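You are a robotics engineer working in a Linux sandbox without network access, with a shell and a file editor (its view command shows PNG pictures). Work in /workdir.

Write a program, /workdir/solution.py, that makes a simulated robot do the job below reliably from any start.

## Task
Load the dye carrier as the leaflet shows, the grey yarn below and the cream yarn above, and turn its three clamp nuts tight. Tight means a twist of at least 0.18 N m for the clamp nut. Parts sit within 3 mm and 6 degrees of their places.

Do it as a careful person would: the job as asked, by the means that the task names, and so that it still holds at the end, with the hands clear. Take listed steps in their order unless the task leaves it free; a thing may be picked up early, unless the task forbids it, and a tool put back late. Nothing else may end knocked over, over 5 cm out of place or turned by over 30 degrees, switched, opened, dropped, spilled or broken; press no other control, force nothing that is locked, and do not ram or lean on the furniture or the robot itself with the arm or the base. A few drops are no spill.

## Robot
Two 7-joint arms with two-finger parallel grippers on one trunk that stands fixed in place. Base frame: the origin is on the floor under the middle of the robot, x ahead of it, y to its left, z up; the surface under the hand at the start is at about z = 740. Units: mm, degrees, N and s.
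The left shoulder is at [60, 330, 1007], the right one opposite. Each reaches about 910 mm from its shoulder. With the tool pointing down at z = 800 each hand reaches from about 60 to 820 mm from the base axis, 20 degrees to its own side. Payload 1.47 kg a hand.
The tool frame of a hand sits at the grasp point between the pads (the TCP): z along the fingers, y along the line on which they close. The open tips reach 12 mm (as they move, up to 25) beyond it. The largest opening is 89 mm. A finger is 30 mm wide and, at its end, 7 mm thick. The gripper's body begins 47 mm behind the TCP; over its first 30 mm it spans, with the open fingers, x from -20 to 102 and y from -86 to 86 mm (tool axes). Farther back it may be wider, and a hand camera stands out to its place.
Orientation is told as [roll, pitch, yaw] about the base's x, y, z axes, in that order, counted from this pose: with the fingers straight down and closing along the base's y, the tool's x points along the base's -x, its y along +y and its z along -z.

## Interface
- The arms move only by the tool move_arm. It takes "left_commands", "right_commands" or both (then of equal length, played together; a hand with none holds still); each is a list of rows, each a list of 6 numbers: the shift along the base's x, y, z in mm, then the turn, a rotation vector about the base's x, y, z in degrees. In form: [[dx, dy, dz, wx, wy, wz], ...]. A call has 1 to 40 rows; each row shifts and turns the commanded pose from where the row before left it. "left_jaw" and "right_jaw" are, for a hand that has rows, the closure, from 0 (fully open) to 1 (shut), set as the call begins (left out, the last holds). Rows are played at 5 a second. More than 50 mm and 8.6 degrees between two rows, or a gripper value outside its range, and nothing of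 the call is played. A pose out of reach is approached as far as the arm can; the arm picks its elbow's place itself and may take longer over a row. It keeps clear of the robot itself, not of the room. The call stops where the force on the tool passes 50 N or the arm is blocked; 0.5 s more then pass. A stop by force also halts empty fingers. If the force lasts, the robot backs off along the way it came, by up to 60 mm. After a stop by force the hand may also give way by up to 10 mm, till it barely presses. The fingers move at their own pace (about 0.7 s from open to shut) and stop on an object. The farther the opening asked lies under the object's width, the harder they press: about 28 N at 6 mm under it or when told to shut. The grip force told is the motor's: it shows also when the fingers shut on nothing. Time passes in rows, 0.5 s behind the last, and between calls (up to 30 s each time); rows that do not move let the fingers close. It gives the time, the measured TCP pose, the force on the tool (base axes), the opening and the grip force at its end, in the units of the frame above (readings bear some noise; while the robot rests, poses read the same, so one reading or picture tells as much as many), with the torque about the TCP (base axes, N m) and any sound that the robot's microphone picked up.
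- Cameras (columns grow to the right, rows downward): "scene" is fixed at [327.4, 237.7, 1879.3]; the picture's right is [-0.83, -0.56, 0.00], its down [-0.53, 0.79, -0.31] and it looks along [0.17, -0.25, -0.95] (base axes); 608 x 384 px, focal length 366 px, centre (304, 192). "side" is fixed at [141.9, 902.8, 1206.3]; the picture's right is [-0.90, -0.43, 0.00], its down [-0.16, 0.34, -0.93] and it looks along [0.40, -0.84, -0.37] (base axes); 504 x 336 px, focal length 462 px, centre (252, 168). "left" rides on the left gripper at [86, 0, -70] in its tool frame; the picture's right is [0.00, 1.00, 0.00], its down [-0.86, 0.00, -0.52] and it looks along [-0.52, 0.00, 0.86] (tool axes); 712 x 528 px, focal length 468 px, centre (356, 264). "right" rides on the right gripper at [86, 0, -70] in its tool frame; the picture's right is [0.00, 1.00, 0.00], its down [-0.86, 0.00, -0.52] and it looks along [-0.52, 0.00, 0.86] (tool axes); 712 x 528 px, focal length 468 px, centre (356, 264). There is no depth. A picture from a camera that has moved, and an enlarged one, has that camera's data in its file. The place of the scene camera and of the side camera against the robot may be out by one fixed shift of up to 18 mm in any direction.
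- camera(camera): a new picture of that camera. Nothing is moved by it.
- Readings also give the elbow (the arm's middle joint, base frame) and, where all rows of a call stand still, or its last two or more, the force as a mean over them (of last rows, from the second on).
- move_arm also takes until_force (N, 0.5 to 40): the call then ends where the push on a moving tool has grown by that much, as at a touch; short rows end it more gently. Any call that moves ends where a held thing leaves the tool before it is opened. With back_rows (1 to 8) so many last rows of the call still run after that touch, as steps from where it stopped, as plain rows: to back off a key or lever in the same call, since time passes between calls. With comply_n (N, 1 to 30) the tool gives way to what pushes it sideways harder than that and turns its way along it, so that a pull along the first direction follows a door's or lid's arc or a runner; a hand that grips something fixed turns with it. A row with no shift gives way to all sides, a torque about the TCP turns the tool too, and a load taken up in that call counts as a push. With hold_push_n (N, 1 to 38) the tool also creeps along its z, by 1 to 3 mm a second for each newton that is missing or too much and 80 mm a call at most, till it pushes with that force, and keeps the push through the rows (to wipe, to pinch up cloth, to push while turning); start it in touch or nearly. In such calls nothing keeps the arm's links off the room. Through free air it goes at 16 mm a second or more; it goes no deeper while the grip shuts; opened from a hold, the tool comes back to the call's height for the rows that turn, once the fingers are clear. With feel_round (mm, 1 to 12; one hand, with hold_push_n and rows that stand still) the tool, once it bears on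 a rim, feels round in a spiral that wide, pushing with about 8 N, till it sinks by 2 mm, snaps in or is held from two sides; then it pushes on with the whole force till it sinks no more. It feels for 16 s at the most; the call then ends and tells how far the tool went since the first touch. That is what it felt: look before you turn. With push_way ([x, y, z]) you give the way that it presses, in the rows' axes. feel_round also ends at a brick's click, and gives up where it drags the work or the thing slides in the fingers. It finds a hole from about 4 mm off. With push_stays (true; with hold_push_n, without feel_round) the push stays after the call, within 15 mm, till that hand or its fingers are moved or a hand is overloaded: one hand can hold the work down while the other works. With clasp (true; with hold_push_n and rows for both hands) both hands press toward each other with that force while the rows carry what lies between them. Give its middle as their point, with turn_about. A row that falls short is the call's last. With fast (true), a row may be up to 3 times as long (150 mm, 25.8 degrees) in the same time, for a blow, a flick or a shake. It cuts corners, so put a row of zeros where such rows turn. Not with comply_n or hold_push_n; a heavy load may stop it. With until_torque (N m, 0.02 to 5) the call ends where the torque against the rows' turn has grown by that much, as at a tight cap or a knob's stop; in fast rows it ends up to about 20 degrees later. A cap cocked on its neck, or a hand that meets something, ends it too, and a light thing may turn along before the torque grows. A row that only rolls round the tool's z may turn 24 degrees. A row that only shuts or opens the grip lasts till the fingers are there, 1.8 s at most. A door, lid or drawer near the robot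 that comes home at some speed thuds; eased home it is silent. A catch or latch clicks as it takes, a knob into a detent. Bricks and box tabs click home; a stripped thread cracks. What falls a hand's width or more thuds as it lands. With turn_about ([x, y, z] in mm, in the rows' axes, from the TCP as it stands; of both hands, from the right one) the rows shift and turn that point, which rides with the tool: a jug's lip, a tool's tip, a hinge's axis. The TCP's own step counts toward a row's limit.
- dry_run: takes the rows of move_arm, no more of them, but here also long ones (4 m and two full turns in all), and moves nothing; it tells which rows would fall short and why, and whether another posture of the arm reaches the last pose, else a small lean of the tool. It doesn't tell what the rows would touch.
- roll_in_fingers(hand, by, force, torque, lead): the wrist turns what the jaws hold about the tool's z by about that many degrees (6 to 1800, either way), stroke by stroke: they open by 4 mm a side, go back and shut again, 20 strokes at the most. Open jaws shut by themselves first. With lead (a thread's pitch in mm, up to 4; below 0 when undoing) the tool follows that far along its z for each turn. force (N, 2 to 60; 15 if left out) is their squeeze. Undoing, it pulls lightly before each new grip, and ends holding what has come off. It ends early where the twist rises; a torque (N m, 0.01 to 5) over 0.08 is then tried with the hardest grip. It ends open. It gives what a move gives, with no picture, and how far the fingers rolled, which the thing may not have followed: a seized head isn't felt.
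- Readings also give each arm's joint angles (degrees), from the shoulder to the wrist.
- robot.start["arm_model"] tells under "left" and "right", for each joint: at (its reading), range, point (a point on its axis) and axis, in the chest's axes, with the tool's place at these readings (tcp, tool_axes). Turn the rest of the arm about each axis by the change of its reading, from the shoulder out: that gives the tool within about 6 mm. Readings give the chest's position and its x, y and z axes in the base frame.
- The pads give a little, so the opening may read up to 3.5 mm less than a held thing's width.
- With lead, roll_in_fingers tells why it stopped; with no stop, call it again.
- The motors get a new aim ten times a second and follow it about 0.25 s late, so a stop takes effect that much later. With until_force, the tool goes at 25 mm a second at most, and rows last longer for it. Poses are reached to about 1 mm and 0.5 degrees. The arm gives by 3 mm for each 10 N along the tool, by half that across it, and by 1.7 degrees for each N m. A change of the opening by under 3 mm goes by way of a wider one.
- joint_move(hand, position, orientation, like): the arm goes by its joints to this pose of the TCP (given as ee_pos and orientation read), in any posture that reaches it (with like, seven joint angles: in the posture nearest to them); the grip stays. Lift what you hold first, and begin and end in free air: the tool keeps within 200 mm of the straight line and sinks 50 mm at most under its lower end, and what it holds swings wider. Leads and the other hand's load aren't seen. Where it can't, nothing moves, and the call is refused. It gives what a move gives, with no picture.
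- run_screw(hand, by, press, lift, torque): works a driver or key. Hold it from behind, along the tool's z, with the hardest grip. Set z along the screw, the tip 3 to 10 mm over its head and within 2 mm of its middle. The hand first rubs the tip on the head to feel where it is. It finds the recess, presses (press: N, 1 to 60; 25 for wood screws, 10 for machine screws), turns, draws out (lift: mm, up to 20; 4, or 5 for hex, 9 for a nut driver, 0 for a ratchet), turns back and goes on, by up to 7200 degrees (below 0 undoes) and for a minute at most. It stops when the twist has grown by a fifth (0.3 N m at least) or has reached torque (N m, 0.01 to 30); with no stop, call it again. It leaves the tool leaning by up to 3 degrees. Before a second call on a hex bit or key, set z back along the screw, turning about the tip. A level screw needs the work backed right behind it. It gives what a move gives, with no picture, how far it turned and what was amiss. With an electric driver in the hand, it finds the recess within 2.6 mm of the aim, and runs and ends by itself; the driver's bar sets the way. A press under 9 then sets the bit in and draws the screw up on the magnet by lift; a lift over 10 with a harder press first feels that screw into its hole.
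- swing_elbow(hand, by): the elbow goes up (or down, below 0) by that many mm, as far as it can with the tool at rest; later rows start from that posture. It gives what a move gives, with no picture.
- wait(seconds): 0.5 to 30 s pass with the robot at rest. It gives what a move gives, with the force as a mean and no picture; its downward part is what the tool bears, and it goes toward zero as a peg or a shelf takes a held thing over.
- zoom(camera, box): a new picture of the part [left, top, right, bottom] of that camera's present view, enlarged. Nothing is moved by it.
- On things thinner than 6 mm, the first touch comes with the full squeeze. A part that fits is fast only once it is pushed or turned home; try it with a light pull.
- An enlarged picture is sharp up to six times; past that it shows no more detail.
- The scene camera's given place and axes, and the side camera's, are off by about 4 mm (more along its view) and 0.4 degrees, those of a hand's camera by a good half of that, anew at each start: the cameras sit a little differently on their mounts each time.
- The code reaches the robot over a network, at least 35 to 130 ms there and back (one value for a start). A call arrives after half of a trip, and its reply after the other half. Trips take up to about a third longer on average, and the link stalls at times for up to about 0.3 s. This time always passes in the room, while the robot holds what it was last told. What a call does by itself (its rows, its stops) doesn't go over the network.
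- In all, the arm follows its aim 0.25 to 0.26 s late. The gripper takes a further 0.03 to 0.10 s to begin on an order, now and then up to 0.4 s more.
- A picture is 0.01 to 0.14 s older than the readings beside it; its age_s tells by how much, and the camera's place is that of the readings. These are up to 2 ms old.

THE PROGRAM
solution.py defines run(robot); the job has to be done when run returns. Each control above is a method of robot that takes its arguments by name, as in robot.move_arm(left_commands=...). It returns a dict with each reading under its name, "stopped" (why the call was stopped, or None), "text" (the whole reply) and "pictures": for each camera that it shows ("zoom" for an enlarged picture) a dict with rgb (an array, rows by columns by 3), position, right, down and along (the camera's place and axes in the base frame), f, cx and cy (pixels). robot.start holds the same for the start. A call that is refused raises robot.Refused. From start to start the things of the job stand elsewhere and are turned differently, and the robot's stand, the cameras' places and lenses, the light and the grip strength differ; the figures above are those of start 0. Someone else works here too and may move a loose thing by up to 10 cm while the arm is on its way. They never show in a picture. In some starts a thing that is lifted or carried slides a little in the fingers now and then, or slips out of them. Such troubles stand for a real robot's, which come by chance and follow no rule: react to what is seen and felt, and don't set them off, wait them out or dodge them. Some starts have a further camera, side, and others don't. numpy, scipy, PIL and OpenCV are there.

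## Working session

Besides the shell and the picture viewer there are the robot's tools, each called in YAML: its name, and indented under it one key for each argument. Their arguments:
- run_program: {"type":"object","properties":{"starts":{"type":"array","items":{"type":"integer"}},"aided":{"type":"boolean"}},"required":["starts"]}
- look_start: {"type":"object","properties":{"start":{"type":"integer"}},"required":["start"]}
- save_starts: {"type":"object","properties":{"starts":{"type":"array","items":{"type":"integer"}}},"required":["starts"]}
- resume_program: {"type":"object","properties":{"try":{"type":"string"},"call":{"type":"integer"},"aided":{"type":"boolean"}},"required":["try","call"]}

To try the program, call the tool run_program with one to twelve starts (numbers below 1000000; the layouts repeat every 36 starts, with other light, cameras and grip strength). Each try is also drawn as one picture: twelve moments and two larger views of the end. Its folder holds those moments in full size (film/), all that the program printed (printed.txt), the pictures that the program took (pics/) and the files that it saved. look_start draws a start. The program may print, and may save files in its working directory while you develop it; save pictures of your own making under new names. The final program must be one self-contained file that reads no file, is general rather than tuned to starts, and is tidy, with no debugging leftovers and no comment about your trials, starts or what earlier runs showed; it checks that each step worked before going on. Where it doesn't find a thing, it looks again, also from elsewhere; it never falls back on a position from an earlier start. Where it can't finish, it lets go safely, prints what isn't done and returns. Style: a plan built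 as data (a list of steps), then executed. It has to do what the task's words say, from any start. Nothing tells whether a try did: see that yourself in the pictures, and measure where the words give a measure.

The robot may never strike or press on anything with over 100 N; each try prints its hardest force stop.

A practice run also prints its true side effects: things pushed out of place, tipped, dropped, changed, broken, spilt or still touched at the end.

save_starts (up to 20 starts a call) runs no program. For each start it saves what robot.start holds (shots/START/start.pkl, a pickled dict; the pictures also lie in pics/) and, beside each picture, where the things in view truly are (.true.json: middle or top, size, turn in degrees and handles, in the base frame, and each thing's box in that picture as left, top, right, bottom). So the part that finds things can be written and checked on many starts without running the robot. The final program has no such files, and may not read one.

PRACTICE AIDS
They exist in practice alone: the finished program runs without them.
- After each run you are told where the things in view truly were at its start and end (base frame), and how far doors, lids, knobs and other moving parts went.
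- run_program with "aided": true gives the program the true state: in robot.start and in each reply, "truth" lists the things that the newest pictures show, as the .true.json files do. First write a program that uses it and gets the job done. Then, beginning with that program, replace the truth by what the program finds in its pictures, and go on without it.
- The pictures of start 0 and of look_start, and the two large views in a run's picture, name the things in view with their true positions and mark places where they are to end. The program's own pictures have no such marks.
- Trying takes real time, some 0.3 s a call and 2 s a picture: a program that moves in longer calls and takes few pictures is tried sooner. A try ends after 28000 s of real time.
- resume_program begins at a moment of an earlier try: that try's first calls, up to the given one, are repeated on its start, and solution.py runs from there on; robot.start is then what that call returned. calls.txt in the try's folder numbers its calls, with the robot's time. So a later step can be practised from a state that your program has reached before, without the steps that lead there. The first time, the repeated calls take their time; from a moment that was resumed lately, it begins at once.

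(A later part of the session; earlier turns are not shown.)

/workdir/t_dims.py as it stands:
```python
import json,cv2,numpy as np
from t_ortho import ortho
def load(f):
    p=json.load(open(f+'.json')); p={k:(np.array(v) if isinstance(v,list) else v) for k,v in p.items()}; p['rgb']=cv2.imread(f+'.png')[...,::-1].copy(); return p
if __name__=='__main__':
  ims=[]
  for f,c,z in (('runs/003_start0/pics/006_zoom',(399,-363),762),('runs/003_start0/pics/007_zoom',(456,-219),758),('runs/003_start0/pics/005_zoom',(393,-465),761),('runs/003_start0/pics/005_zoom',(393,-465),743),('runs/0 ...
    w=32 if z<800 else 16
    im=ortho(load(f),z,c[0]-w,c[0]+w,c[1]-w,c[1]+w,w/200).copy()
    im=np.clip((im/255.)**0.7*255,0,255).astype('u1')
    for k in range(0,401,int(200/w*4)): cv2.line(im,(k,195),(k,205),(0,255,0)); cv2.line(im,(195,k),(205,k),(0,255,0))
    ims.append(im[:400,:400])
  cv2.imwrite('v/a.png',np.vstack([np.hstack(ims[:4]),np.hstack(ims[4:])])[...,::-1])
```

```bash
cd /workdir && cat src/e_hand.py src/f_plan.py
```

```text
# ---------------------------------------------------------------- one arm

OPENING = 88.8          # of the open gripper
STRETCH = (250, 641)    # least and most distance of the wrist from the shoulder
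TWIST = 150.0           # most that the last joint is turned either way
SLACK = 14.0           # how much wider than a part the fingers open
ALOFT = TABLE + 172     # the hand and its load travel above this


class Pose(NamedTuple):
    """The TCP and the tool's axes as columns."""
    tcp: np.ndarray
    axes: np.ndarray

    @property
    def up(self):
        return -self.axes[:, 2]

    @property
    def facing(self):
        """Heading of the side that carries the camera."""
        x = upright_to(self.up).T @ self.axes[:, 0]
        return np.degrees(np.arctan2(x[1], x[0]))

    def shifted(self, shift):
        return Pose(self.tcp + shift, self.axes)

    def carry(self, part):
        """A part given in the tool frame, in the base frame."""
        return replace(part, top=self.tcp + self.axes @ part.top, axis=self.axes @ part.axis)

    def inside(self, part):
        """A part given in the base frame, in the tool frame."""
        return replace(part, top=(part.top - self.tcp) @ self.axes, axis=part.axis @ self.axes)


def posed(tcp, facing, up=UP):
    x = upright_to(up) @ heading(facing)
    return Pose(np.array(tcp, float), np.column_stack([x, cross(x, up), -up]))


def looking(target, facing, lean, distance):
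    """The pose whose camera has a target in the middle of its picture; `lean` raises the camera's side."""
    axes = posed(target, facing, turn(lean * heading(facing - 90)) @ UP).axes
    return Pose(target - axes @ (LENS + distance * LENS_AXES[2]), axes)


def holding(held, part, facing):
    """The pose that brings a part in the fingers to the place of `part`."""
    y = unit(cross(held.axis, [1, 0, 0]))
    axes = upright_to(part.axis) @ turn([0, 0, facing]) @ np.array([cross(y, held.axis), y, held.axis])
    return Pose(part.top - axes @ held.top, axes)


def gripper_balls(gap):
    """The gripper as balls (x, y, z, radius) in the tool frame."""
    half, tip = gap / 2, tip_reach(gap)
    side = [(x, half + 3.5, tip - back, 3.5) for x in (-11.5, -4, 4, 11.5) for back in (3.5, 12, 24, 36)]
    side += [(0, half + 7, tip - 17, 7), (0, half + 7, tip - 30, 7), (-5, half + 9, tip - 46, 11), (5, half + 9, tip - 46, 11),
             (0, half + 27, tip - 60, 11), (0, half + 39, tip - 75, 11), (0, 14, -68, 22), (0, 29, -68, 24),
             (0, 21, -105, 34), (0, 12, -145, 44), (-42, 12, -99, 24)]
    side += [(x, y, -53, 8) for x in (-14, 14) for y in (5, 16, 27)]
    middle = [(0, 0, -68, 22), (93, 0, -78, 23), (60, 0, -108, 10), (0, 0, -200, 46), (0, 0, -250, 50)]
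    return np.vstack([side, np.multiply(side, [1, -1, 1, 1]), middle])


def wrapped(degrees):
    return (degrees + 180) % 360 - 180


class Hand:
    """One arm with its gripper and camera."""

    def __init__(self, robot, side, bench):
        self.robot, self.side, self.bench = robot, side, bench
        self.sign = 1 if side == 'left' else -1
        self.shoulder = np.array([60.0, 330.0 * self.sign, 1007.0])
        self.rest = posed((440, 500 if side == 'left' else -370, 1060), -20 * self.sign)
        self.other_arm = Box(np.array([270, -620 if side == 'left' else 750, 1280]), np.eye(3), np.array([290, 340, 250]))
        self.mount = np.zeros(6)
        self.held = None        # what it holds, in the tool frame
        self.reply = robot.start
        self.aim = self.pose    # the commanded pose

    def read(self, name):
        return np.array(self.reply[f'{self.side}_{name}'], float)

    @property
    def pose(self):
        orientation = Rotation.from_euler('xyz', self.read('orientation'), degrees=True).as_matrix()
        return Pose(self.read('ee_pos'), orientation * [-1, 1, -1])

    @property
    def gap(self):
        return float(self.read('finger_gap'))

    @property
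    def load(self):
        """What it holds, in the base frame."""
        return self.pose.carry(self.held) if self.held else None

    # where it can go

    def azimuth(self, point):
        return np.degrees(np.arctan2(point[1] - self.shoulder[1], point[0] - self.shoulder[0]))

    def wrist(self, pose):
        joint = pose.tcp + 247 * pose.up
        out = joint - self.shoulder
        return joint - 76 * unit(out - (out @ pose.up) * pose.up)

    def stretch(self, pose):
        return np.linalg.norm(self.wrist(pose) - self.shoulder)

    def twist(self, pose):
        """About how far a pose turns the last joint."""
        return wrapped(pose.facing - self.azimuth(pose.tcp + 247 * pose.up))

    def reaches(self, pose):
        return STRETCH[0] < self.stretch(pose) < STRETCH[1] and abs(self.twist(pose)) < TWIST

    def balls(self, poses, gap):
        """Centres and radii of balls that cover the gripper and the wrist at each pose."""
        local = gripper_balls(gap)
        centres = np.array([pose.tcp + local[:, :3] @ pose.axes.T for pose in poses])
        wrists = np.array([self.wrist(pose) for pose in poses])[:, None]
        forearms = wrists + 65 * self.sign * unit(np.cross(UP, wrists - self.shoulder))
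        return np.hstack([centres, wrists, forearms]), np.r_[local[:, 3], 55, 50]

    def clearance(self, poses, gap, without=None):
        """For each pose, the least room between the arm and the things on the table."""
        centres, radii = self.balls(poses, gap)
        middle = centres.mean((0, 1))
        reach = np.linalg.norm(centres - middle, axis=-1).max() + 90
        near = [solid for solid in self.bench.solids(without) if solid.distance(middle) < reach] + [self.other_arm]
        return np.min([(solid.distance(centres) - radii).min(1) for solid in near], axis=0)

    def floor_room(self, poses, gap):
        centres, radii = self.balls(poses, gap)
        return (self.bench.above_floor(centres) - radii).min(1)

    def drawn_in(self, pose, by=0.0):
        """A pose brought level toward the shoulder, by at least so much and till it is within reach."""
        inward = -heading(self.azimuth(pose.tcp))
        pose = pose.shifted(by * inward)
        return pose.shifted(1.1 * max(self.stretch(pose) - STRETCH[1] + 2, 0) * inward)

    def aloft(self, pose, higher=0.0, nearer=0.0):
        """A pose raised till fingers and load are over the spindles."""
        lowest = pose.tcp[2] - 29
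        if self.held:
            part = pose.carry(self.held)
            lowest = min(lowest, part.foot[2] - part.kind.radius * np.sin(np.radians(part.tilt)))
        return self.drawn_in(pose.shifted((max(ALOFT - lowest, 0) + higher) * UP), nearer)

    def line(self, a, b, step):
        """Poses, a row apart, from a to b; the hand turns the way that keeps its last joint off its ends."""
        twist = self.twist(a)
        joint = self.sign * self.read('joint angles')[6]
        if abs(twist) > TWIST and abs(joint) > 100:
            twist = joint + wrapped(twist - joint)
        swing = wrapped(b.facing - a.facing)
        expected = self.twist(b) - twist + self.azimuth(b.tcp) - self.azimuth(a.tcp)
        swing += 360 * round((expected - swing) / 360)
        count = max(np.linalg.norm(b.tcp - a.tcp) / step, (abs(swing) + angle_between(a.up, b.up)) / 7.5, 1)
        return [posed(a.tcp + t * (b.tcp - a.tcp), a.facing + t * swing, unit(a.up + t * (b.up - a.up)))
                for t in np.linspace(0, 1, int(np.ceil(count)) + 1)[1:]]

    def route(self, goal):
        """Poses that go up, across with room to spare, and down to a goal."""
        options = []
        for higher, nearer in product((0, 50, 110), (0, 50, 110)):
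            a, b = self.aloft(self.aim), self.aloft(goal)
            a2, b2 = self.aloft(self.aim, higher, nearer), self.aloft(goal, higher, nearer)
            across = [self.aloft(pose) for pose in self.line(a, a2, 40) + self.line(a2, b2, 40) + self.line(b2, b, 40)]
            room = self.clearance([a] + across, max(self.gap, 70))
            path = self.line(self.aim, a, 25) + [a] + across + [b] + self.line(b, goal, 25) + [goal]
            options.append((room.min() - min(room[0] - 1, room[-1] - 1, 15), path))
            if options[-1][0] > 0:
                break
        shortfall, path = max(options, key=lambda option: option[0])
        if shortfall < -12:
            raise Trouble(f'the {self.side} hand has no free way')
        return path

    # what it does

    def play(self, poses, gap=None, **options):
        """Move through the poses, one a row. Returns why the move was stopped, or None."""
        if gap is not None:
            options[f'{self.side}_jaw'] = float(np.clip(1 - gap / OPENING, 0, 1))
        for first in range(0, len(poses), 40):
            rows, aim = [], self.aim
            for pose in poses[first:first + 40]:
                row = np.round(np.r_[pose.tcp - aim.tcp, turn_between(aim.axes, pose.axes)], 1)
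                aim = Pose(aim.tcp + row[:3], turn(row[3:]) @ aim.axes)
                rows.append(row.tolist())
            self.reply = self.robot.move_arm(**{f'{self.side}_commands': rows}, **options)
            self.aim = self.pose if self.reply['stopped'] else aim
            if self.reply['stopped']:
                return self.reply['stopped']
        return None

    def move(self, poses, gap=None, **options):
        """Move through free air."""
        if stopped := self.play(poses, gap, **options):
            raise Trouble(f'the {self.side} hand was stopped: {stopped}')

    def travel(self, goal, gap=None):
        """Go to a pose by way of the free air over the table."""
        for again in (False, True):
            elbow = self.read('elbow') - self.shoulder
            aside = self.sign * elbow @ heading(self.azimuth(self.wrist(self.aim)) + 90)
            if again or not -90 < aside < 35:
                self.raise_elbow()
            self.move(self.route(goal), gap)
            if np.linalg.norm(self.pose.tcp - goal.tcp) < 12:
                return
            self.aim = self.pose
        raise Trouble(f'the {self.side} hand did not get to its place')

    def raise_elbow(self):
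        """Bring the elbow back over the arm."""
        self.rise()
        j = self.read('joint angles')
        upright = [wrapped(j[0] + j[2]), j[1], 0, j[3], 0, j[5], j[6]]
        try:
            self.reply = self.robot.joint_move(hand=self.side, position=self.read('ee_pos').tolist(),
                                               orientation=self.read('orientation').tolist(), like=upright)
        except self.robot.Refused:
            self.reply = self.robot.swing_elbow(hand=self.side, by=300)
        self.aim = self.pose

    def rise(self, least=0.0):
        """Go straight up into the free air, giving way to a spindle that the load may be on."""
        height = max(self.aloft(self.aim).tcp[2] - self.aim.tcp[2], least)
        if height > 1:
            self.move(self.line(self.aim, self.aim.shifted(height * UP), 8 if self.held else 20),
                      **({'comply_n': 4} if self.held else {}))
            self.aim = self.pose

    def feel_to(self, goal, force, **options):
        """Go straight to a pose close by; True if something is met on the way."""
        stopped = self.play(self.line(self.aim, goal, 5), until_force=force, **options)
        if stopped or options:
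            self.aim = self.pose
        self.check_grip()
        return bool(stopped)

    def feel_round(self, width):
        """Feel for the spindle's tip with the bore of the load, and press the load down on it."""
        self.play([self.aim] * 3, hold_push_n=6, feel_round=width, push_way=[0, 0, -1])
        self.aim = self.pose
        self.check_grip()

    def has_load(self):
        return self.held is not None and -5 < self.gap - 2 * self.held.kind.radius < 3

    def check_grip(self):
        if self.held and not self.has_load():
            raise Trouble(f'the {self.held.kind.name} has left the fingers')

    def twist_on(self, point):
        """The torque with which the hand turns clockwise about the vertical through a point."""
        return self.read('torque')[2] + cross(self.pose.tcp - point, self.read('ft_force'))[2] / 1000

    def grip(self, gap):
        self.play([self.aim], gap)

    def take(self, held):
        """Close the fingers on a part that is at a given place between them."""
        self.grip(0)
        self.held = held
        if not self.has_load():
            self.held = None
            raise Trouble(f'the fingers did not close on the {held.kind.name}')

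    def let_go(self):
        self.grip(2 * self.held.kind.radius + SLACK)
        self.held = None
        self.rise(25)

    def settle(self, target, within=0.5):
        """Correct what is left between the measured pose and a target close by."""
        for _ in range(4):
            shift, rotation = target.tcp - self.pose.tcp, turn_between(self.pose.axes, target.axes)
            if np.linalg.norm(shift) < within and np.linalg.norm(rotation) < 0.5:
                return
            if np.linalg.norm(shift) > 12 or np.linalg.norm(rotation) > 6:
                raise Trouble(f'the {self.side} hand did not get to its place')
            self.move([Pose(self.aim.tcp + 0.9 * shift, turn(0.9 * rotation) @ self.aim.axes)] * 2)

    def look(self):
        picture = self.robot.camera(camera=self.side)['pictures'][self.side]
        return View(picture, self.mount, self.gap, self.load)


# ---------------------------------------------------------------- choosing hands, grips and ways

LEANS = (0, 8, 16, 24, 32, 40)      # of the tool against a part's axis; leaning adds reach
HOVER = TABLE + 98                  # from this height the TCP goes down along a part's axis
PEEK = 45.0                         # step aside from which the camera sees a spindle past the load


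class Grasp(NamedTuple):
    cost: float
    hand: Hand
    part: Part
    held: Part      # the part in the tool frame
    facing: float


def in_fingers(kind, lean):
    """Where a part sits in the tool frame when the lowest corner of the pads has its bite on it."""
    axis = np.array([np.sin(np.radians(lean)), 0, -np.cos(np.radians(lean))])
    tip = tip_reach(2 * kind.radius)
    crossing = np.array([-0.3 * min(lean, 20), 0, tip])
    corner = np.array([-11.5, 0, tip - 3.5]) - 3.5 * axis
    return Part(kind, crossing + axis * (kind.bite + (corner - crossing) @ axis), axis)


def hover(pose, axis):
    return pose.shifted(axis * max((HOVER - pose.tcp[2]) / axis[2], 30))


def strain(hand, pose):
    """A cost for being near the end of the arm's reach or twist."""
    return max(hand.stretch(pose) - 610, 0) / 12 + (hand.twist(pose) / 130) ** 4


def grasp_room(hand, part, poses):
    """The least room beside a part for open fingers that come down to each of the poses."""
    gap = 2 * part.kind.radius + SLACK
    return np.min([hand.clearance([pose.shifted(rise * part.axis) for pose in poses], gap, part)
                   for rise in (0, 25, 60, 110)], axis=0)


def best_grasp(hand, part, held):
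    """The best way to have the hand round a part on the table with a given hold on it, or None."""
    poses = {facing: holding(held, part, facing) for facing in range(0, 360, 12)}
    poses = {facing: pose for facing, pose in poses.items() if hand.reaches(pose) and hand.reaches(hover(pose, part.axis))}
    if not poses:
        return None
    width = 2 * part.kind.radius
    rooms = grasp_room(hand, part, list(poses.values()))
    floors = np.minimum(*(hand.floor_room(list(poses.values()), gap) for gap in (width, width + SLACK)))
    grasps = [Grasp(40 / min(room, 20) + 2 * rise + strain(hand, pose), hand, part, held.moved(-rise * held.axis), facing)
              for (facing, pose), room, rise in zip(poses.items(), rooms, np.maximum(0.8 - floors, 0))
              if room > 2 and rise < 0.35 * part.kind.bite]
    return min(grasps, key=lambda grasp: grasp.cost, default=None)


def over_tip(held, carrier, spindle, facing, height):
    """The pose that has the underside of the load so far over a spindle's tip."""
    return holding(held, Part(held.kind, carrier.tip(spindle) + (height + held.kind.height) * UP), facing)


def peek_pose(held, carrier, spindle, facing):
    return over_tip(held, carrier, spindle, facing, ALOFT - TABLE - TIP).shifted(-PEEK * heading(facing))


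def turning_arc(hand, held, spindle):
    """The facing at which a stroke on a nut begins and how far it can go clockwise."""
    carrier = hand.bench.carrier
    facings = hand.azimuth(carrier.tip(spindle)) + np.arange(140, -141, -8)
    low, high = ([over_tip(held, carrier, spindle, facing, height) for facing in facings] for height in (-8, 6))
    free = hand.clearance(low, 2 * NUT.radius + SLACK) > 2
    best, start = (0, 0), None
    for facing, is_free, a, b in zip(facings, free, low, high):
        start = (facing if start is None else start) if is_free and hand.reaches(a) and hand.reaches(b) else None
        if start is not None and start - facing > best[1]:
            best = (start, start - facing)
    return best


def best_placing(hand, held, spindle):
    """Cost, facing and depth below the tip for putting a held part on a spindle, or None."""
    carrier, kind = hand.bench.carrier, held.kind

    def reachable(facing):
        return hand.reaches(over_tip(held, carrier, spindle, facing, 15)) and \
            hand.stretch(peek_pose(held, carrier, spindle, facing)) < STRETCH[1] + 15

    if kind is NUT:
        start, sweep = turning_arc(hand, held, spindle)
        facing = next((f for f in np.arange(start, start - sweep + 55, -8) if reachable(f)), None)
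        return None if facing is None else (800 / sweep, facing, 0.0)
    full = carrier.tip(spindle)[2] - carrier.seated(spindle, LAYERS.index(kind)).foot[2]
    depths = np.r_[np.arange(0, full - 3, 3), full - 1.5]
    options = []
    for facing in filter(reachable, range(0, 360, 15)):
        poses = [over_tip(held, carrier, spindle, facing, -depth) for depth in depths]
        count = np.logical_and.accumulate(hand.clearance(poses, 2 * kind.radius + SLACK) > 2.5).sum()
        if count and depths[count - 1] > 30:
            options.append(((full - depths[count - 1]) / 8 + strain(hand, poses[0]), facing, depths[count - 1]))
    return min(options, default=None)


def direct_grasp(hands, parts, spindles):
    """The grasp with which one hand takes a part to the first of the spindles, leaving the others their best parts.

    None if that part has to be put down nearer first."""
    best = {}
    for hand, lean in product(hands, LEANS):
        held = in_fingers(parts[0].kind, lean)
        grasps = [grasp for part in parts if (grasp := best_grasp(hand, part, held))]
        placings = {spindle: best_placing(hand, held, spindle) for spindle in spindles if grasps}
        for grasp, spindle in product(grasps, spindles):
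            cost = grasp.cost + placings[spindle][0] + lean / 4 if placings[spindle] else np.inf
            if cost < (best[grasp.part, spindle].cost if (grasp.part, spindle) in best else np.inf):
                best[grasp.part, spindle] = grasp._replace(cost=cost)
    order = min(permutations(parts), key=lambda order: sum(
        best[pair].cost if pair in best else 40 + (pair[1] == spindles[0]) for pair in zip(order, spindles)))
    return best.get((order[0], spindles[0]))


def free_spots(bench, kind):
    """Parts of a kind as they would stand on level, free places of the table."""
    known = np.array([bench.carrier.pivot] + [mat.middle for mat in bench.mats])
    points = grid((known[:, 0].min() - 110, 760, -420, 560), 22, TABLE + MAT + 1).reshape(-1, 3)
    floor = bench.above_floor(points[:, None] + (kind.radius + 18) * RING[::3])
    room = np.min([solid.distance(points) for solid in bench.solids()], axis=0) - kind.radius
    return [Part(kind, point + (kind.height - height) * UP)
            for point, height, level, free in zip(points, floor[:, 0], np.ptp(floor, axis=1) < 0.1, room > 30) if level and free]


def relay(hands, parts, spindle):
    """A grasp of one of the parts and a place to put it from which a hand can take it on to a spindle, or None."""
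    kind = parts[0].kind
    spots = free_spots(hands[0].bench, kind)
    grasps = [grasp._replace(cost=grasp.cost + lean / 4) for hand, part, lean in product(hands, parts, LEANS)
              if (grasp := best_grasp(hand, part, in_fingers(kind, lean)))]
    tip = hands[0].bench.carrier.tip(spindle)
    taker = min(hands, key=lambda hand: apart(hand.shoulder, tip))
    for grasp in sorted(grasps, key=lambda grasp: grasp.cost)[:4]:
        def awkwardness(spot):
            return sum(max(abs(apart(hand.shoulder, spot.top) - 540), 110) for hand in (grasp.hand, taker)) \
                + apart(spot.top, tip) / 10
        for spot in sorted(spots, key=awkwardness)[:30:2]:
            if (down := best_grasp(grasp.hand, spot, grasp.held)) and down.cost < 8 \
                    and (onward := direct_grasp(hands, [spot], [spindle])) and onward.cost < 25:
                return grasp, spot
    return None


def nut_grip(hands, spindle):
    """The hand and the hold that give long strokes on a spindle's nut."""
    def merit(hand, lean):
        return min(turning_arc(hand, in_fingers(NUT, lean), spindle)[1], 200) - 5 * lean

    hand, lean = max(product(hands, LEANS), key=lambda option: merit(*option))
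    return hand, in_fingers(NUT, lean)
```

```bash
cd /workdir && cat src/g_job.py
```

```text
# ---------------------------------------------------------------- the skills

PITCH = 1.5         # of the thread
SNUG = 0.14         # twist that ends the quick strokes on a nut
ENOUGH = 0.22       # least twist that is taken for tight, with a margin over the 0.18 asked for
TIGHT = 0.29        # twist at which a nut is left, unless the fingers slip first
SURVEY = (          # where the left camera looks, its facing, lean and distance; the right one mirrors it
    ((470, 420), 0, 15, 420), ((760, 420), 0, 25, 400), ((760, 100), -30, 25, 400), ((450, 70), -100, 15, 400),
    ((480, 520), -90, 0, 420), ((680, 480), -125, 0, 420), ((600, 230), 95, 0, 400))


class Job:
    """The two hands, what they know of the table, and the steps that they can do."""

    def __init__(self, robot):
        self.bench = Bench()
        self.hands = [Hand(robot, side, self.bench) for side in ('left', 'right')]
        self.active = None
        self.lost_at = None         # where a part was last missed
        self.offered = False        # whether the present step has brought a part over its spindle
        self.screwing = False       # whether what the hand holds is a nut on its thread
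        self.carrier_moved = False
        self.troubles = 0           # since a step last got done

    def use(self, hand):
        """Park the other hand before this one works."""
        if self.active not in (None, hand):
            self.active.travel(self.active.rest)
        self.active = hand
        return hand

    # looking

    def survey_views(self, hand, shift=0):
        views = []
        for (x, y), facing, lean, distance in SURVEY:
            target = np.array([x + shift, hand.sign * y + 40, TABLE])
            self.use(hand).travel(hand.drawn_in(looking(target, hand.sign * facing, lean, distance)), OPENING)
            views.append(hand.look())
        return views

    def survey(self):
        """Find the carrier and all parts, calibrating the hand cameras on them."""
        self.use(self.hands[1]).travel(self.hands[1].rest)
        views = [view for hand in self.hands for view in self.survey_views(hand)]
        self.bench.calibrate(views, [hand.mount for hand in self.hands])
        if np.percentile(support(self.bench.carrier, views) or 0, 50) < 0.5:
            raise Trouble('the carrier was not found')

    def views_round(self, hand, point):
        """Pictures of a place on the table from several sides."""
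        views = []
        for twist, lean in ((0, 20), (-70, 5), (70, 5)):
            pose = looking(np.r_[point[:2], TABLE], hand.azimuth(point) + twist, lean, 390)
            pose = hand.aloft(pose)
            if hand.reaches(pose) and hand.clearance([pose], OPENING)[0] > 15:
                self.use(hand).travel(pose, None if hand.held else OPENING)
                views.append(hand.look())
        return views

    def nearer_hand(self, point):
        return min(self.hands, key=lambda hand: apart(hand.shoulder, point))

    def search(self, kind):
        """Look again, near where a part was missed and then everywhere, till all of a kind are known."""
        bench = self.bench
        if self.lost_at is not None and len(bench.loose(kind)) < bench.missing(kind):
            bench.update(self.views_round(self.nearer_hand(self.lost_at), self.lost_at))
        for shift, hand in product((-40, 50), sorted(self.hands, key=lambda hand: hand is not self.active)):
            if len(bench.loose(kind)) < bench.missing(kind):
                bench.update(self.survey_views(hand, shift))

    def find_carrier(self):
        bench = self.bench
        views = self.views_round(self.active, bench.carrier.pivot)
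        if not views:
            raise Trouble('the carrier cannot be looked at')
        bench.carrier = find_plate(views, bench.carrier)
        self.check_carrier(views)
        bench.update(views)
        self.carrier_moved = False

    def check_carrier(self, views, hiding=()):
        trust, carrier = fitted(self.bench.carrier, views, STANDING, (5, 2.5, 1.5), [*self.bench.parts, *hiding])
        if trust < 0.5:
            self.carrier_moved = True
            raise Trouble('the carrier is not where it was')
        self.bench.carrier = carrier

    def check_load(self, hand):
        """Look whether the part still sits in the fingers as it did. Returns the picture."""
        hand.check_grip()
        view, held = hand.look(), hand.held
        close = [view.from_tool()]
        same = fitted(held, close, GRIPPED, (1.5, 1))
        slid = same
        if same.trust < 0.78:
            starts = product((-6, 0, 6), (0, 7), (0, -14, 14, -30, 30))
            fits = [fitted(held.moved(np.array([x, 0, z]), (0, pitch, 0)), close, SLIDING, (4, 2, 1)) for x, z, pitch in starts]
            slid = max(fits, key=lambda found: found.trust - angle_between(found.body.axis, held.axis) / 400)
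        trust, hand.held = slid if slid.trust > max(same.trust + 0.1, 0.6) else same
        if trust < 0.55:
            raise Trouble(f'the {held.kind.name} is not seen in the fingers')
        if angle_between(hand.held.axis, held.axis) > 4 or np.linalg.norm(hand.held.top - held.top) > 4:
            raise Trouble(f'the {held.kind.name} has slid in the fingers')
        view.held = hand.load
        return view

    def on_spindle(self, views, kind, spindle, rises=(0,)):
        """The part of a kind that the pictures show on a spindle, about so far over its place; or None."""
        carrier = self.bench.carrier
        seated = carrier.seated(spindle, LAYERS.index(kind))
        trust, part = likeliest(fitted(seated.moved(rise * UP), views, THREADED, (3, 1.5), [carrier]) for rise in rises)
        return part if trust > 0.55 and looks_right(part, views, loose=False) else None

    def is_seated(self, views, kind, spindle):
        part = self.on_spindle(views, kind, spindle)
        return part is not None and abs(part.top[2] - self.bench.carrier.seated(spindle, LAYERS.index(kind)).top[2]) < 4

    def spindle_views(self, spindle):
        """Pictures of a spindle from two sides, in which the carrier has been found again."""
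        tip = self.bench.carrier.tip(spindle)
        hand, views = self.use(self.nearer_hand(tip)), []
        for twist in (-50, 50):
            pose = posed(tip + 70 * UP, hand.azimuth(tip) + twist)
            hand.travel(hand.drawn_in(pose), OPENING)
            views.append(hand.look())
        self.check_carrier(views)
        return views

    # handling

    def pick(self, grasp):
        hand, part, bench = self.use(grasp.hand), grasp.part, self.bench
        width = 2 * part.kind.radius
        hand.travel(hand.aloft(hover(holding(grasp.held, part, grasp.facing), part.axis)), OPENING)
        views = [hand.look()]
        bench.update(views)
        for closer in (True, False):
            self.lost_at = part.top
            if not (part := bench.confirm(part, views)):
                raise Trouble(f'a {grasp.part.kind.name} is not where it was')
            pose = holding(grasp.held, part, grasp.facing)
            if grasp_room(hand, part, [pose])[0] < 0.5:
                raise Trouble(f'there is no room for the fingers beside a {part.kind.name}')
            if closer:
                if hand.feel_to(hover(pose, part.axis), 8):
                    raise Trouble('the hand met something on its way down')
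                views.append(hand.look())
        pose = pose.shifted(max(0.8 - hand.floor_room([pose], width)[0], 0) * part.axis)
        above = pose.shifted((part.kind.bite + 5) * part.axis)
        hand.grip(width + SLACK)
        if hand.feel_to(above, 8):
            raise Trouble('the hand met something on its way down')
        hand.settle(above, 0.8)
        if not hand.feel_to(hand.aim.shifted(pose.tcp - above.tcp), 5):
            hand.settle(pose, 0.8)
        elif np.linalg.norm(hand.pose.tcp - pose.tcp) > 3:
            raise Trouble(f'the fingers met something beside a {part.kind.name}')
        held = hand.pose.inside(part)
        hand.take(held.moved(np.array([0, -held.middle[1], 0])))
        del bench.trust[part]
        hand.move(hand.line(hand.aim, hover(pose, part.axis), 12))

    def put_down(self, hand, spot):
        """Set the load on a free, level place."""
        if not (down := best_grasp(hand, spot, hand.held)):
            raise Trouble('the place for putting down cannot be reached')
        pose = holding(hand.held, spot, down.facing)
        hand.travel(hand.aloft(pose))
        if not hand.feel_to(pose.shifted(-8 * UP), 4) or hand.pose.tcp[2] > pose.tcp[2] + 20:
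            raise Trouble('the part did not come down on the table')
        self.bench.trust[spot] = 0.8
        hand.let_go()

    def put_aside(self, hand):
        """Set the load on the nearest place that will do."""
        spots = sorted(free_spots(self.bench, hand.held.kind), key=lambda spot: apart(spot.top, hand.aim.tcp))
        spot = next((spot for spot in spots if (down := best_grasp(hand, spot, hand.held)) and down.cost < 8), None)
        if not spot:
            raise Trouble('there is no free place on the table')
        self.put_down(hand, spot)

    def fetch(self, kind, spindle):
        """Get a part into a hand that can take it to the spindle."""
        spindles = [s for s, load in enumerate(self.bench.carrier.loads) if load <= LAYERS.index(kind) and s >= spindle]
        self.search(kind)
        if not (parts := self.bench.loose(kind)):
            raise Trouble(f'no {kind.name} is seen')
        if not (grasp := direct_grasp(self.hands, parts, spindles)):
            if not (way := relay(self.hands, parts, spindle)):
                raise Trouble(f'no {kind.name} can be reached')
            first, spot = way
            self.pick(first)
            first.hand.rise()
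            self.check_load(first.hand)
            self.put_down(first.hand, spot)
            grasp = direct_grasp(self.hands, [spot], [spindle])
        self.pick(grasp)
        return grasp.hand

    def bring_over(self, hand, spindle):
        """Bring the load just over a spindle's tip. Returns how far the hand can follow it down."""
        bench = self.bench
        if not (placing := best_placing(hand, hand.held, spindle)):
            self.put_aside(hand)
            raise Trouble('the spindle cannot be reached with this grip')
        _, facing, depth = placing
        hand.travel(hand.drawn_in(peek_pose(hand.held, bench.carrier, spindle, facing)))
        views = [self.check_load(hand)]
        self.check_carrier(views)
        self.offered = True
        pose = over_tip(hand.held, bench.carrier, spindle, facing, 15)
        hand.move(hand.line(hand.aim, pose, 12) + [pose])
        views.append(self.check_load(hand))
        self.check_carrier(views)
        pose = over_tip(hand.held, bench.carrier, spindle, facing, 6)
        hand.move(hand.line(hand.aim, pose, 5) + [pose])
        hand.settle(pose, 0.35)
        return depth

    def slide_down(self, hand, spindle, depth):
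        """Lower the load along a spindle, feeling for the way where it catches on the tip."""
        def sunk():
            return self.bench.carrier.tip(spindle)[2] - hand.load.foot[2]

        for _ in range(3):
            if sunk() < depth - 5 and hand.feel_to(hand.aim.shifted((sunk() - depth) * UP), 9, comply_n=2) and sunk() < 20:
                hand.feel_round(5)
        if sunk() < 20:
            raise Trouble(f'the {hand.held.kind.name} does not go on the spindle')

    def stroke(self, hand, spindle):
        """Turn the nut in the fingers clockwise as far as the hand can. Returns how far it went, and if the twist rose."""
        start, sweep = turning_arc(hand, hand.held, spindle)
        nut, facing = hand.aim.carry(hand.held), hand.aim.facing
        left = sweep - ((start - facing + 30) % 360 - 30)
        angles = np.linspace(0, left, int(abs(left) / 8) + 2)[1:]
        stopped = hand.play([holding(hand.held, nut.moved(-PITCH * a / 360 * UP), facing - a) for a in angles],
                            until_torque=SNUG)
        hand.check_grip()
        return (facing - hand.aim.facing + 10) % 360 - 10, bool(stopped)

    def regrip(self, hand, spindle, top):
        """Open the fingers round a nut whose top is at a height, go back to where a stroke begins and close them."""
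        held, hand.held = hand.held, None
        hand.grip(2 * NUT.radius + SLACK)
        start, _ = turning_arc(hand, held, spindle)
        nut = Part(NUT, np.r_[self.bench.carrier.tip(spindle)[:2], top])
        back = (start - hand.aim.facing + 30) % 360 - 30
        poses = [holding(held, nut, start - a) for a in np.linspace(back, 0, int(abs(back) / 8) + 2)[1:]]
        hand.move(poses + poses[-1:])
        hand.settle(poses[-1], 0.6)
        hand.take(held)

    def pull_tight(self, hand):
        """Turn the nut on in small steps, never back, till it bears the twist. True if it does."""
        nut, facing, twists = hand.aim.carry(hand.held), hand.aim.facing, []
        for angle in range(3, 58, 3):
            hand.move([holding(hand.held, nut, facing - angle)])
            twists.append(hand.twist_on(nut.top))
            if len(twists) > 2 and np.mean(twists[-3:]) > TIGHT:
                return True
        return np.mean(twists[-5:]) > ENOUGH

    def recover(self):
        """After trouble: see whether the hand still has its load, take it up out of the way and look."""
        hand = self.active
        if hand.held:
            hand.grip(0)
            if not hand.has_load():
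                hand.held, self.lost_at = None, hand.pose.tcp
        if not hand.held or self.screwing:
            hand.held, self.screwing = None, False
            hand.grip(min(max(hand.gap + 10, 45), OPENING))
        hand.rise(10)
        if self.carrier_moved:
            self.find_carrier()
        elif hand.held and self.troubles % 3 == 0:
            self.put_aside(hand)
        elif self.bench.carrier and not hand.held:
            hand.grip(OPENING)
            self.bench.update([hand.look()])

    # the steps

    def load(self, kind, spindle):
        """Put a seat, a package or a spacer on a spindle."""
        if self.active.held or not (self.offered and self.is_seated(self.spindle_views(spindle), kind, spindle)):
            hand = self.active if self.active.held else self.fetch(kind, spindle)
            self.slide_down(hand, spindle, self.bring_over(hand, spindle))
            hand.let_go()
            if not self.is_seated([hand.look()], kind, spindle):
                raise Trouble(f'the {kind.name} is not seen on its spindle')
        self.bench.carrier.loads[spindle] += 1
        self.offered = False

    def start_nut(self, spindle):
        """Put a nut on a spindle and turn it till its thread holds."""
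        if self.active.held or not (self.offered and self.on_spindle(self.spindle_views(spindle), NUT, spindle, (0, 4, 8))):
            hand = self.active if self.active.held else self.fetch(NUT, spindle)
            self.bring_over(hand, spindle)
            hand.feel_to(hand.aim.shifted(-12 * UP), 4)
            hand.feel_round(4)
            top, turned = hand.load.top[2], 0
            self.screwing = True
            while (turned := turned + self.stroke(hand, spindle)[0] + 5) < 400:
                self.regrip(hand, spindle, top - PITCH * turned / 360)
            hand.let_go()
            self.screwing = False
            if not self.on_spindle([hand.look()], NUT, spindle, (0, 4, 8)):
                raise Trouble('the clamp nut is not seen on its spindle')
        self.offered = False

    def tighten(self, spindle):
        """Run a nut down and turn it tight."""
        bench = self.bench
        hand, held = nut_grip(self.hands, spindle)
        start, _ = turning_arc(hand, held, spindle)
        seated = bench.carrier.seated(spindle, LAYERS.index(NUT))
        self.use(hand).travel(hand.aloft(holding(held, seated.moved(30 * UP), start)), 2 * NUT.radius + SLACK)
        views = [hand.look()]
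        self.check_carrier(views, [seated.moved(4 * UP)])
        if not (nut := self.on_spindle(views, NUT, spindle, (0, 4, 8))):
            self.offered = True
            self.start_nut(spindle)
            raise Trouble('the clamp nut was not seen on its spindle')
        top = max(nut.top[2], seated.top[2])
        pose = holding(held, Part(NUT, np.r_[bench.carrier.tip(spindle)[:2], top]), start)
        if hand.feel_to(pose, 6):
            raise Trouble('the fingers met something beside a clamp nut')
        hand.settle(pose, 0.6)
        hand.take(held)
        self.screwing, total = True, 0
        while total < 2600:
            turned, snug = self.stroke(hand, spindle)
            top, total = max(top - PITCH * turned / 360, seated.top[2]), total + max(turned, 100)
            self.regrip(hand, spindle, top)
            if snug and self.pull_tight(hand):
                break
        else:
            raise Trouble('the clamp nut does not get tight')
        hand.let_go()
        self.screwing = False
        if not self.is_seated([hand.look()], NUT, spindle):
            raise Trouble('the clamp nut has not come down on the yarn')
        bench.carrier.loads[spindle] = len(LAYERS)

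    def withdraw(self):
        """Put down what is still held and take the hands away."""
        if self.active.held:
            self.put_aside(self.active)
        self.active.travel(self.active.rest, OPENING)


# ---------------------------------------------------------------- the plan

class Step(NamedTuple):
    what: str
    skill: object
    arguments: tuple = ()


PLAN = [Step('find the carrier and the parts', Job.survey),
        *(Step(f'put a {kind.name} on spindle {spindle + 1}', Job.load, (kind, spindle))
          for kind in (SEAT, GREY, SPACER, CREAM) for spindle in range(len(SPINDLES))),
        *(step for spindle in range(len(SPINDLES)) for step in (
            Step(f'put a clamp nut on spindle {spindle + 1}', Job.start_nut, (spindle,)),
            Step(f'turn the nut on spindle {spindle + 1} tight', Job.tighten, (spindle,))))]
LEAVE = Step('take the hands away', Job.withdraw)
TRIES = 9


def attempt(job, step, refused):
    """Do a step, recovering from trouble and trying again. True if it got done."""
    for _ in range(TRIES):
        try:
            if job.troubles:
                job.recover()
            step.skill(job, *step.arguments)
            job.troubles = 0
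            return True
        except (Trouble, refused) as trouble:
            job.troubles += 1
            print(f'Trouble with "{step.what}": {str(trouble)[:90]}')
    return False


def run(robot):
    job, to_do = Job(robot), list(PLAN)
    while to_do and attempt(job, to_do[0], robot.Refused):
        to_do.pop(0)
    if not attempt(job, LEAVE, robot.Refused):
        to_do.append(LEAVE)
    print('Not done: ' + '; '.join(step.what for step in to_do) if to_do else 'Done.')
```

```bash
cd /workdir && cat dev.py x_log.py lg tr build.sh truth.py t_bench.py; ls runs; ls runs/018_start9 | head -20
```

```text
import glob,pickle,json,numpy as np
from truth import truth
import sys,types
def lib():
    m=types.ModuleType('sol'); sys.modules['sol']=m
    src=''.join(open(f).read() for f in sorted(glob.glob('/workdir/src/*.py')))
    open('/tmp/sol_dev.py','w').write(src)
    exec(compile(src,'/tmp/sol_dev.py','exec'),m.__dict__); return m
S=lib()
np.set_printoptions(precision=2,suppress=True,linewidth=170)
KIND={k.name:k for k in S.LAYERS}
def start_views(s):
    d=pickle.load(open(f'shots/{s}/start.pkl','rb'))
    return [S.View(d['pictures'][h],np.zeros(6),88.8) for h in('left','right')]
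def true_parts(s):
    return [(S.Part(KIND[t['name']],np.array(t['centre'])+[0,0,KIND[t['name']].height/2]),t['tilt']) for t in truth(s) if t['name'] in KIND]
import cv2,os
from t_dims import load
def run_views(run,mounts=None,start=True):
    mounts=mounts or {'left':np.zeros(6),'right':np.zeros(6)}
    V=[]
    for f in sorted(glob.glob(f'runs/{run}/pics/*.png')):
        h=f[:-4].split('_')[-1]
        if h in mounts and (start or '/000_' not in f):
            v=S.View(load(f[:-4]),mounts[h],88.8); v.name=os.path.basename(f)[:-4]; v.hand=h; V.append(v)
    return V,mounts
def rgb_of(v): return np.clip(np.exp(v.light)-12,0,255).astype('u1')
def draw(v,bodies,z=2,crop=None,gain=1.3):
    im=cv2.resize(np.clip(rgb_of(v)*gain,0,255).astype('u1'),None,fx=z,fy=z,interpolation=cv2.INTER_CUBIC)
    for b in bodies:
        e=S.Edges(v,b,[o for o in bodies if o is not b],1.5)
        if e.count<12: continue
        for p,s in zip(v.project(e.points),e.support):
            cv2.circle(im,tuple(int(round(x*16)) for x in (p+.5)*z-.5),14,(int(255*(1-s)),int(255*s),0),-1,cv2.LINE_AA,4)
    if crop is not None:
        c=(v.project(crop[0])*z).astype(int); w=crop[1]
        im=cv2.copyMakeBorder(im,2000,2000,2000,2000,cv2.BORDER_CONSTANT); c=np.clip(c,-1500,3000)+2000
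        im=im[c[1]-w:c[1]+w,c[0]-w:c[0]+w].copy()
    return im
def sheet(ims,cols,out='v/a.png'):
    ims=list(ims); ims+= [np.zeros_like(ims[0])]*(-len(ims)%cols)
    cv2.imwrite(out,np.vstack([np.hstack(ims[i:i+cols]) for i in range(0,len(ims),cols)])[...,::-1])
def true_carrier(s):
    t=[t for t in truth(s) if t['name']=='dye carrier'][0]
    return S.Carrier(np.array(t['centre'][:2]+[740.]),t['yaw'])
def looks(run):
    fs=sorted((f for f in glob.glob(f'runs/{run}/pics/*.png') if '/000_' not in f and ('left' in f or 'right' in f)),key=lambda f:int(os.path.basename(f).split('_')[0]))
    L=pickle.load(open(f'runs/{run}/looks.pkl','rb'))
    return {n:(f[:-4],mount,gap,held,car) for f,(n,side,mount,gap,held,car) in zip(fs,L)}
def look(run,n):
    f,mount,gap,held,car=looks(run)[n]
    v=S.View(load(f),mount,gap); v.heldpart=S.Part(KIND[held[0]],held[1],held[2]) if held else None
    v.car=S.Carrier(car[0],car[1],car[2]) if car else None
    return v


# ---- development log
import pickle as _pk, functools as _ft, time as _tm
np.set_printoptions(precision=2, suppress=True, linewidth=200)
_LOG = open('log.txt', 'w', buffering=1); _N = [0]; _T = [0]; _LOOKS = []; _JOB = []
def _say(*a): print(f'{_N[0]:4d} {_T[0]:6.1f}', *a, file=_LOG)
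def _fmt(x):
    if isinstance(x, Part): return f'{x.kind.name[:5]}{x.top}{x.axis if x.tilt else ""}'
    if isinstance(x, Carrier): return f'car{x.pivot}{x.yaw:.2f}'
    if isinstance(x, Grasp): return f'G({x.cost:.1f} {x.hand.side} {_fmt(x.part)} lean {angle_between(x.held.axis, -UP):.0f} f{x.facing})'
    if isinstance(x, Hand): return x.side
    if isinstance(x, Kind): return x.name
    if isinstance(x, Pose): return f'P{x.tcp}f{x.facing:.0f}'
    if isinstance(x, (View, Job, Bench)): return ''
    if isinstance(x, (list, tuple)): return '(' + ' '.join(map(_fmt, x)) + ')'
    if isinstance(x, (float, np.floating)): return f'{x:.2f}'
    return str(x)
class _Robot:
    def __init__(s, r): s.r = r; s.start = r.start; s.Refused = r.Refused
    def __getattr__(s, name):
        def call(**k):
            _N[0] += 1
            try: o = getattr(s.r, name)(**k)
            except s.r.Refused as e: _say('REFUSED', name, e); raise
            _T[0] = o.get('time_s', _T[0])
            h = 'left' if 'left_commands' in k else 'right'
            if name == 'move_arm' and (o['stopped'] or 'until_force' in k or 'until_torque' in k or 'hold_push_n' in k or len(k[h + '_commands']) == 1):
                _say('   mv', h[0], len(k[h + '_commands']), [x for x in k if 'comm' not in x], np.array(o[h + '_ee_pos']), 'F', np.array(o[h + '_ft_force']), 'T', np.array(o[h + '_torque']), 'yaw', o[h + '_orientation'][2], 'gap', o[h + '_finger_gap'], o[h + '_gripper_force'], (o['stopped'] or '').split('): ')[-1][:60], *[l.split('tool ')[-1] for l in o['text'].split('\n') if 'first touch' in l])
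            for l in o['text'].split('\n'):
                if 'sound' in l or 'heard' in l or 'microph' in l: _say('   SOUND', l[:150])
            if name not in ('move_arm', 'camera'): _say('   ', name, o.get('stopped'))
            return o
        return call
def _wrap(owner, name, before=True, after=None):
    f = getattr(owner, name) if owner else globals()[name]
    @_ft.wraps(f)
    def g(*a, **k):
        if before: _say(name, *map(_fmt, a))
        try: o = f(*a, **k)
        except Trouble as e:
            if not hasattr(e, 'said'): e.said = 1; _say('TROUBLE', name, e)
            raise
        if after: after(o, *a)
        return o
    if owner: setattr(owner, name, g)
    else: globals()[name] = g
_S = [None]; _support = support
def support(*a, **k):
    _S[0] = _support(*a, **k); return _S[0]
def _look(v, h):
    _LOOKS.append((_N[0], h.side, h.mount.copy(), h.gap, (h.held.kind.name, h.held.top, h.held.axis) if h.held else None, (h.bench.carrier.pivot, h.bench.carrier.yaw, list(h.bench.carrier.loads)) if h.bench.carrier else None))
    _pk.dump(_LOOKS, open('looks.pkl', 'wb'))
_wrap(Hand, 'look', False, _look)
_wrap(Hand, 'settle', False, lambda o, h, p, *a: _say('   settled', h.pose.tcp - p.tcp, turn_between(p.axes, h.pose.axes)))
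_wrap(Bench, 'confirm', False, lambda o, b, p, v: _say('   confirm', _fmt(o), b.trust.get(o, 0) and round(b.trust[o], 2), np.array(_S[0])))
_wrap(Bench, 'calibrate', False, lambda o, b, v, m: _say('   calibrated', m, _fmt(b.carrier), len(b.parts), len(b.mats), len(b.leaflet), b.wall, np.array(list(b.trust.values()))))
_wrap(Job, 'check_load', False, lambda o, j, h: _say('   held', _fmt(h.held), np.array(_support(h.held, [o.from_tool()]))))
_wrap(Job, 'check_carrier', False, lambda o, j, *v: _say('   ', _fmt(j.bench.carrier), np.array(_S[0])))
_wrap(Job, 'is_seated', False, lambda o, *a: _say('   seated', o, np.array(_S[0])))
_wrap(Job, 'on_spindle', False, lambda o, *a: _say('   on_spindle', _fmt(o)))
_wrap(Job, 'pull_tight', True, lambda o, *a: _say('   tight', o))
_wrap(Job, 'stroke', False, lambda o, j, h, s: _say('   stroke', _fmt(o), h.aim.tcp))
for _n in ('pick', 'put_down', 'bring_over', 'slide_down', 'start_nut', 'put_aside', 'spindle_views', 'withdraw', 'load', 'tighten', 'search', 'recover', 'find_carrier', 'survey', 'fetch'):
    if hasattr(Job, _n): _wrap(Job, _n, _n != 'fetch')
PLAN = [s._replace(skill=getattr(Job, s.skill.__name__)) for s in PLAN]; LEAVE = LEAVE._replace(skill=Job.withdraw)
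_run = run
def run(robot):
    _run(_Robot(robot))
    _say('END', round(_tm.process_time()))
#!/bin/sh
# lg RUN [sed range]: compact log
sed -n "${2:-1,\$}p" runs/$1/log.txt | sed 's/  */ /g;s/\[ /[/g;s/ \]/]/g' | cut -c1-${W:-230}
#!/bin/sh
# tr RUN pattern before after [nth]
n=$(grep -n "$2" runs/$1/log.txt | sed -n ${5:-1}p | cut -d: -f1); ./lg $1 "$((n-$3)),$((n+$4))" | sed "s/\['until_force'\]/uf/;s/the force on the tool changed.*/STOP/" | grep -v "_jaw"
#!/bin/sh
# build.sh [extra.py]: solution.py from the sources, optionally with a trial's own run()
cd /workdir; cat src/*.py $1 > solution.py; python3 -m py_compile solution.py
import json,glob,pickle,numpy as np
def truth(s):
    T=[]
    for f in sorted(glob.glob(f'shots/{s}/pics/*.true.json')):
        for t in json.load(open(f))['things']:
            if not any(t['name']==u['name'] and t['centre']==u['centre'] for u in T): T.append(t)
    return T
from dev import *
import time,sys
def report(s,B):
    T=true_parts(s); out=[]; E=[]
    for q,t in T:
        c=[p for p in B.parts if p.kind is q.kind and S.apart(p.middle,q.middle)<15]
        if not c: out.append(f'MISS {q.kind.name}{q.top}'); continue
        p=c[0]; E.append([*(p.middle-q.middle),p.tilt-t,B.trust[p]])
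    for p in B.parts:
        if not any(p.kind is q.kind and S.apart(p.middle,q.middle)<15 for q,t in T): out.append(f'FALSE {p.kind.name}{p.top} {B.trust[p]:.2f}')
    E=np.array(E); tc=true_carrier(s)
    print(s,'max',abs(E[:,:4]).max(0),'mean',E[:,:3].mean(0),'trust',np.sort(E[:,4])[:3],'car',B.carrier.pivot-tc.pivot,round((B.carrier.yaw-tc.yaw+90)%180-90,1),out)
if __name__=='__main__':
  for s in map(int,sys.argv[1:]):
    V,M=run_views(f'{os.environ.get("R","010")}_start{s}',start=False); t0=time.time()
    B=S.Bench(); B.calibrate(V,list(M.values())); print(round(time.time()-t0),M['left'],M['right']); report(s,B)
003_start0
004_start4
005_start4
006_start4
007_start4
008_start4
010_start0
010_start15
010_start16
010_start2
010_start24
010_start33
011_start16
012_start15
012_start16
013_start2
013_start4
014_start0
014_start2
014_start4
015_start2
016_start2
017_start1
017_start4
018_start10
018_start11
018_start12
018_start13
018_start14
018_start17
018_start3
018_start5
018_start6
018_start7
018_start8
018_start9
calls.txt
film
film.png
log.txt
looks.pkl
pics
printed.txt
solution.py
```

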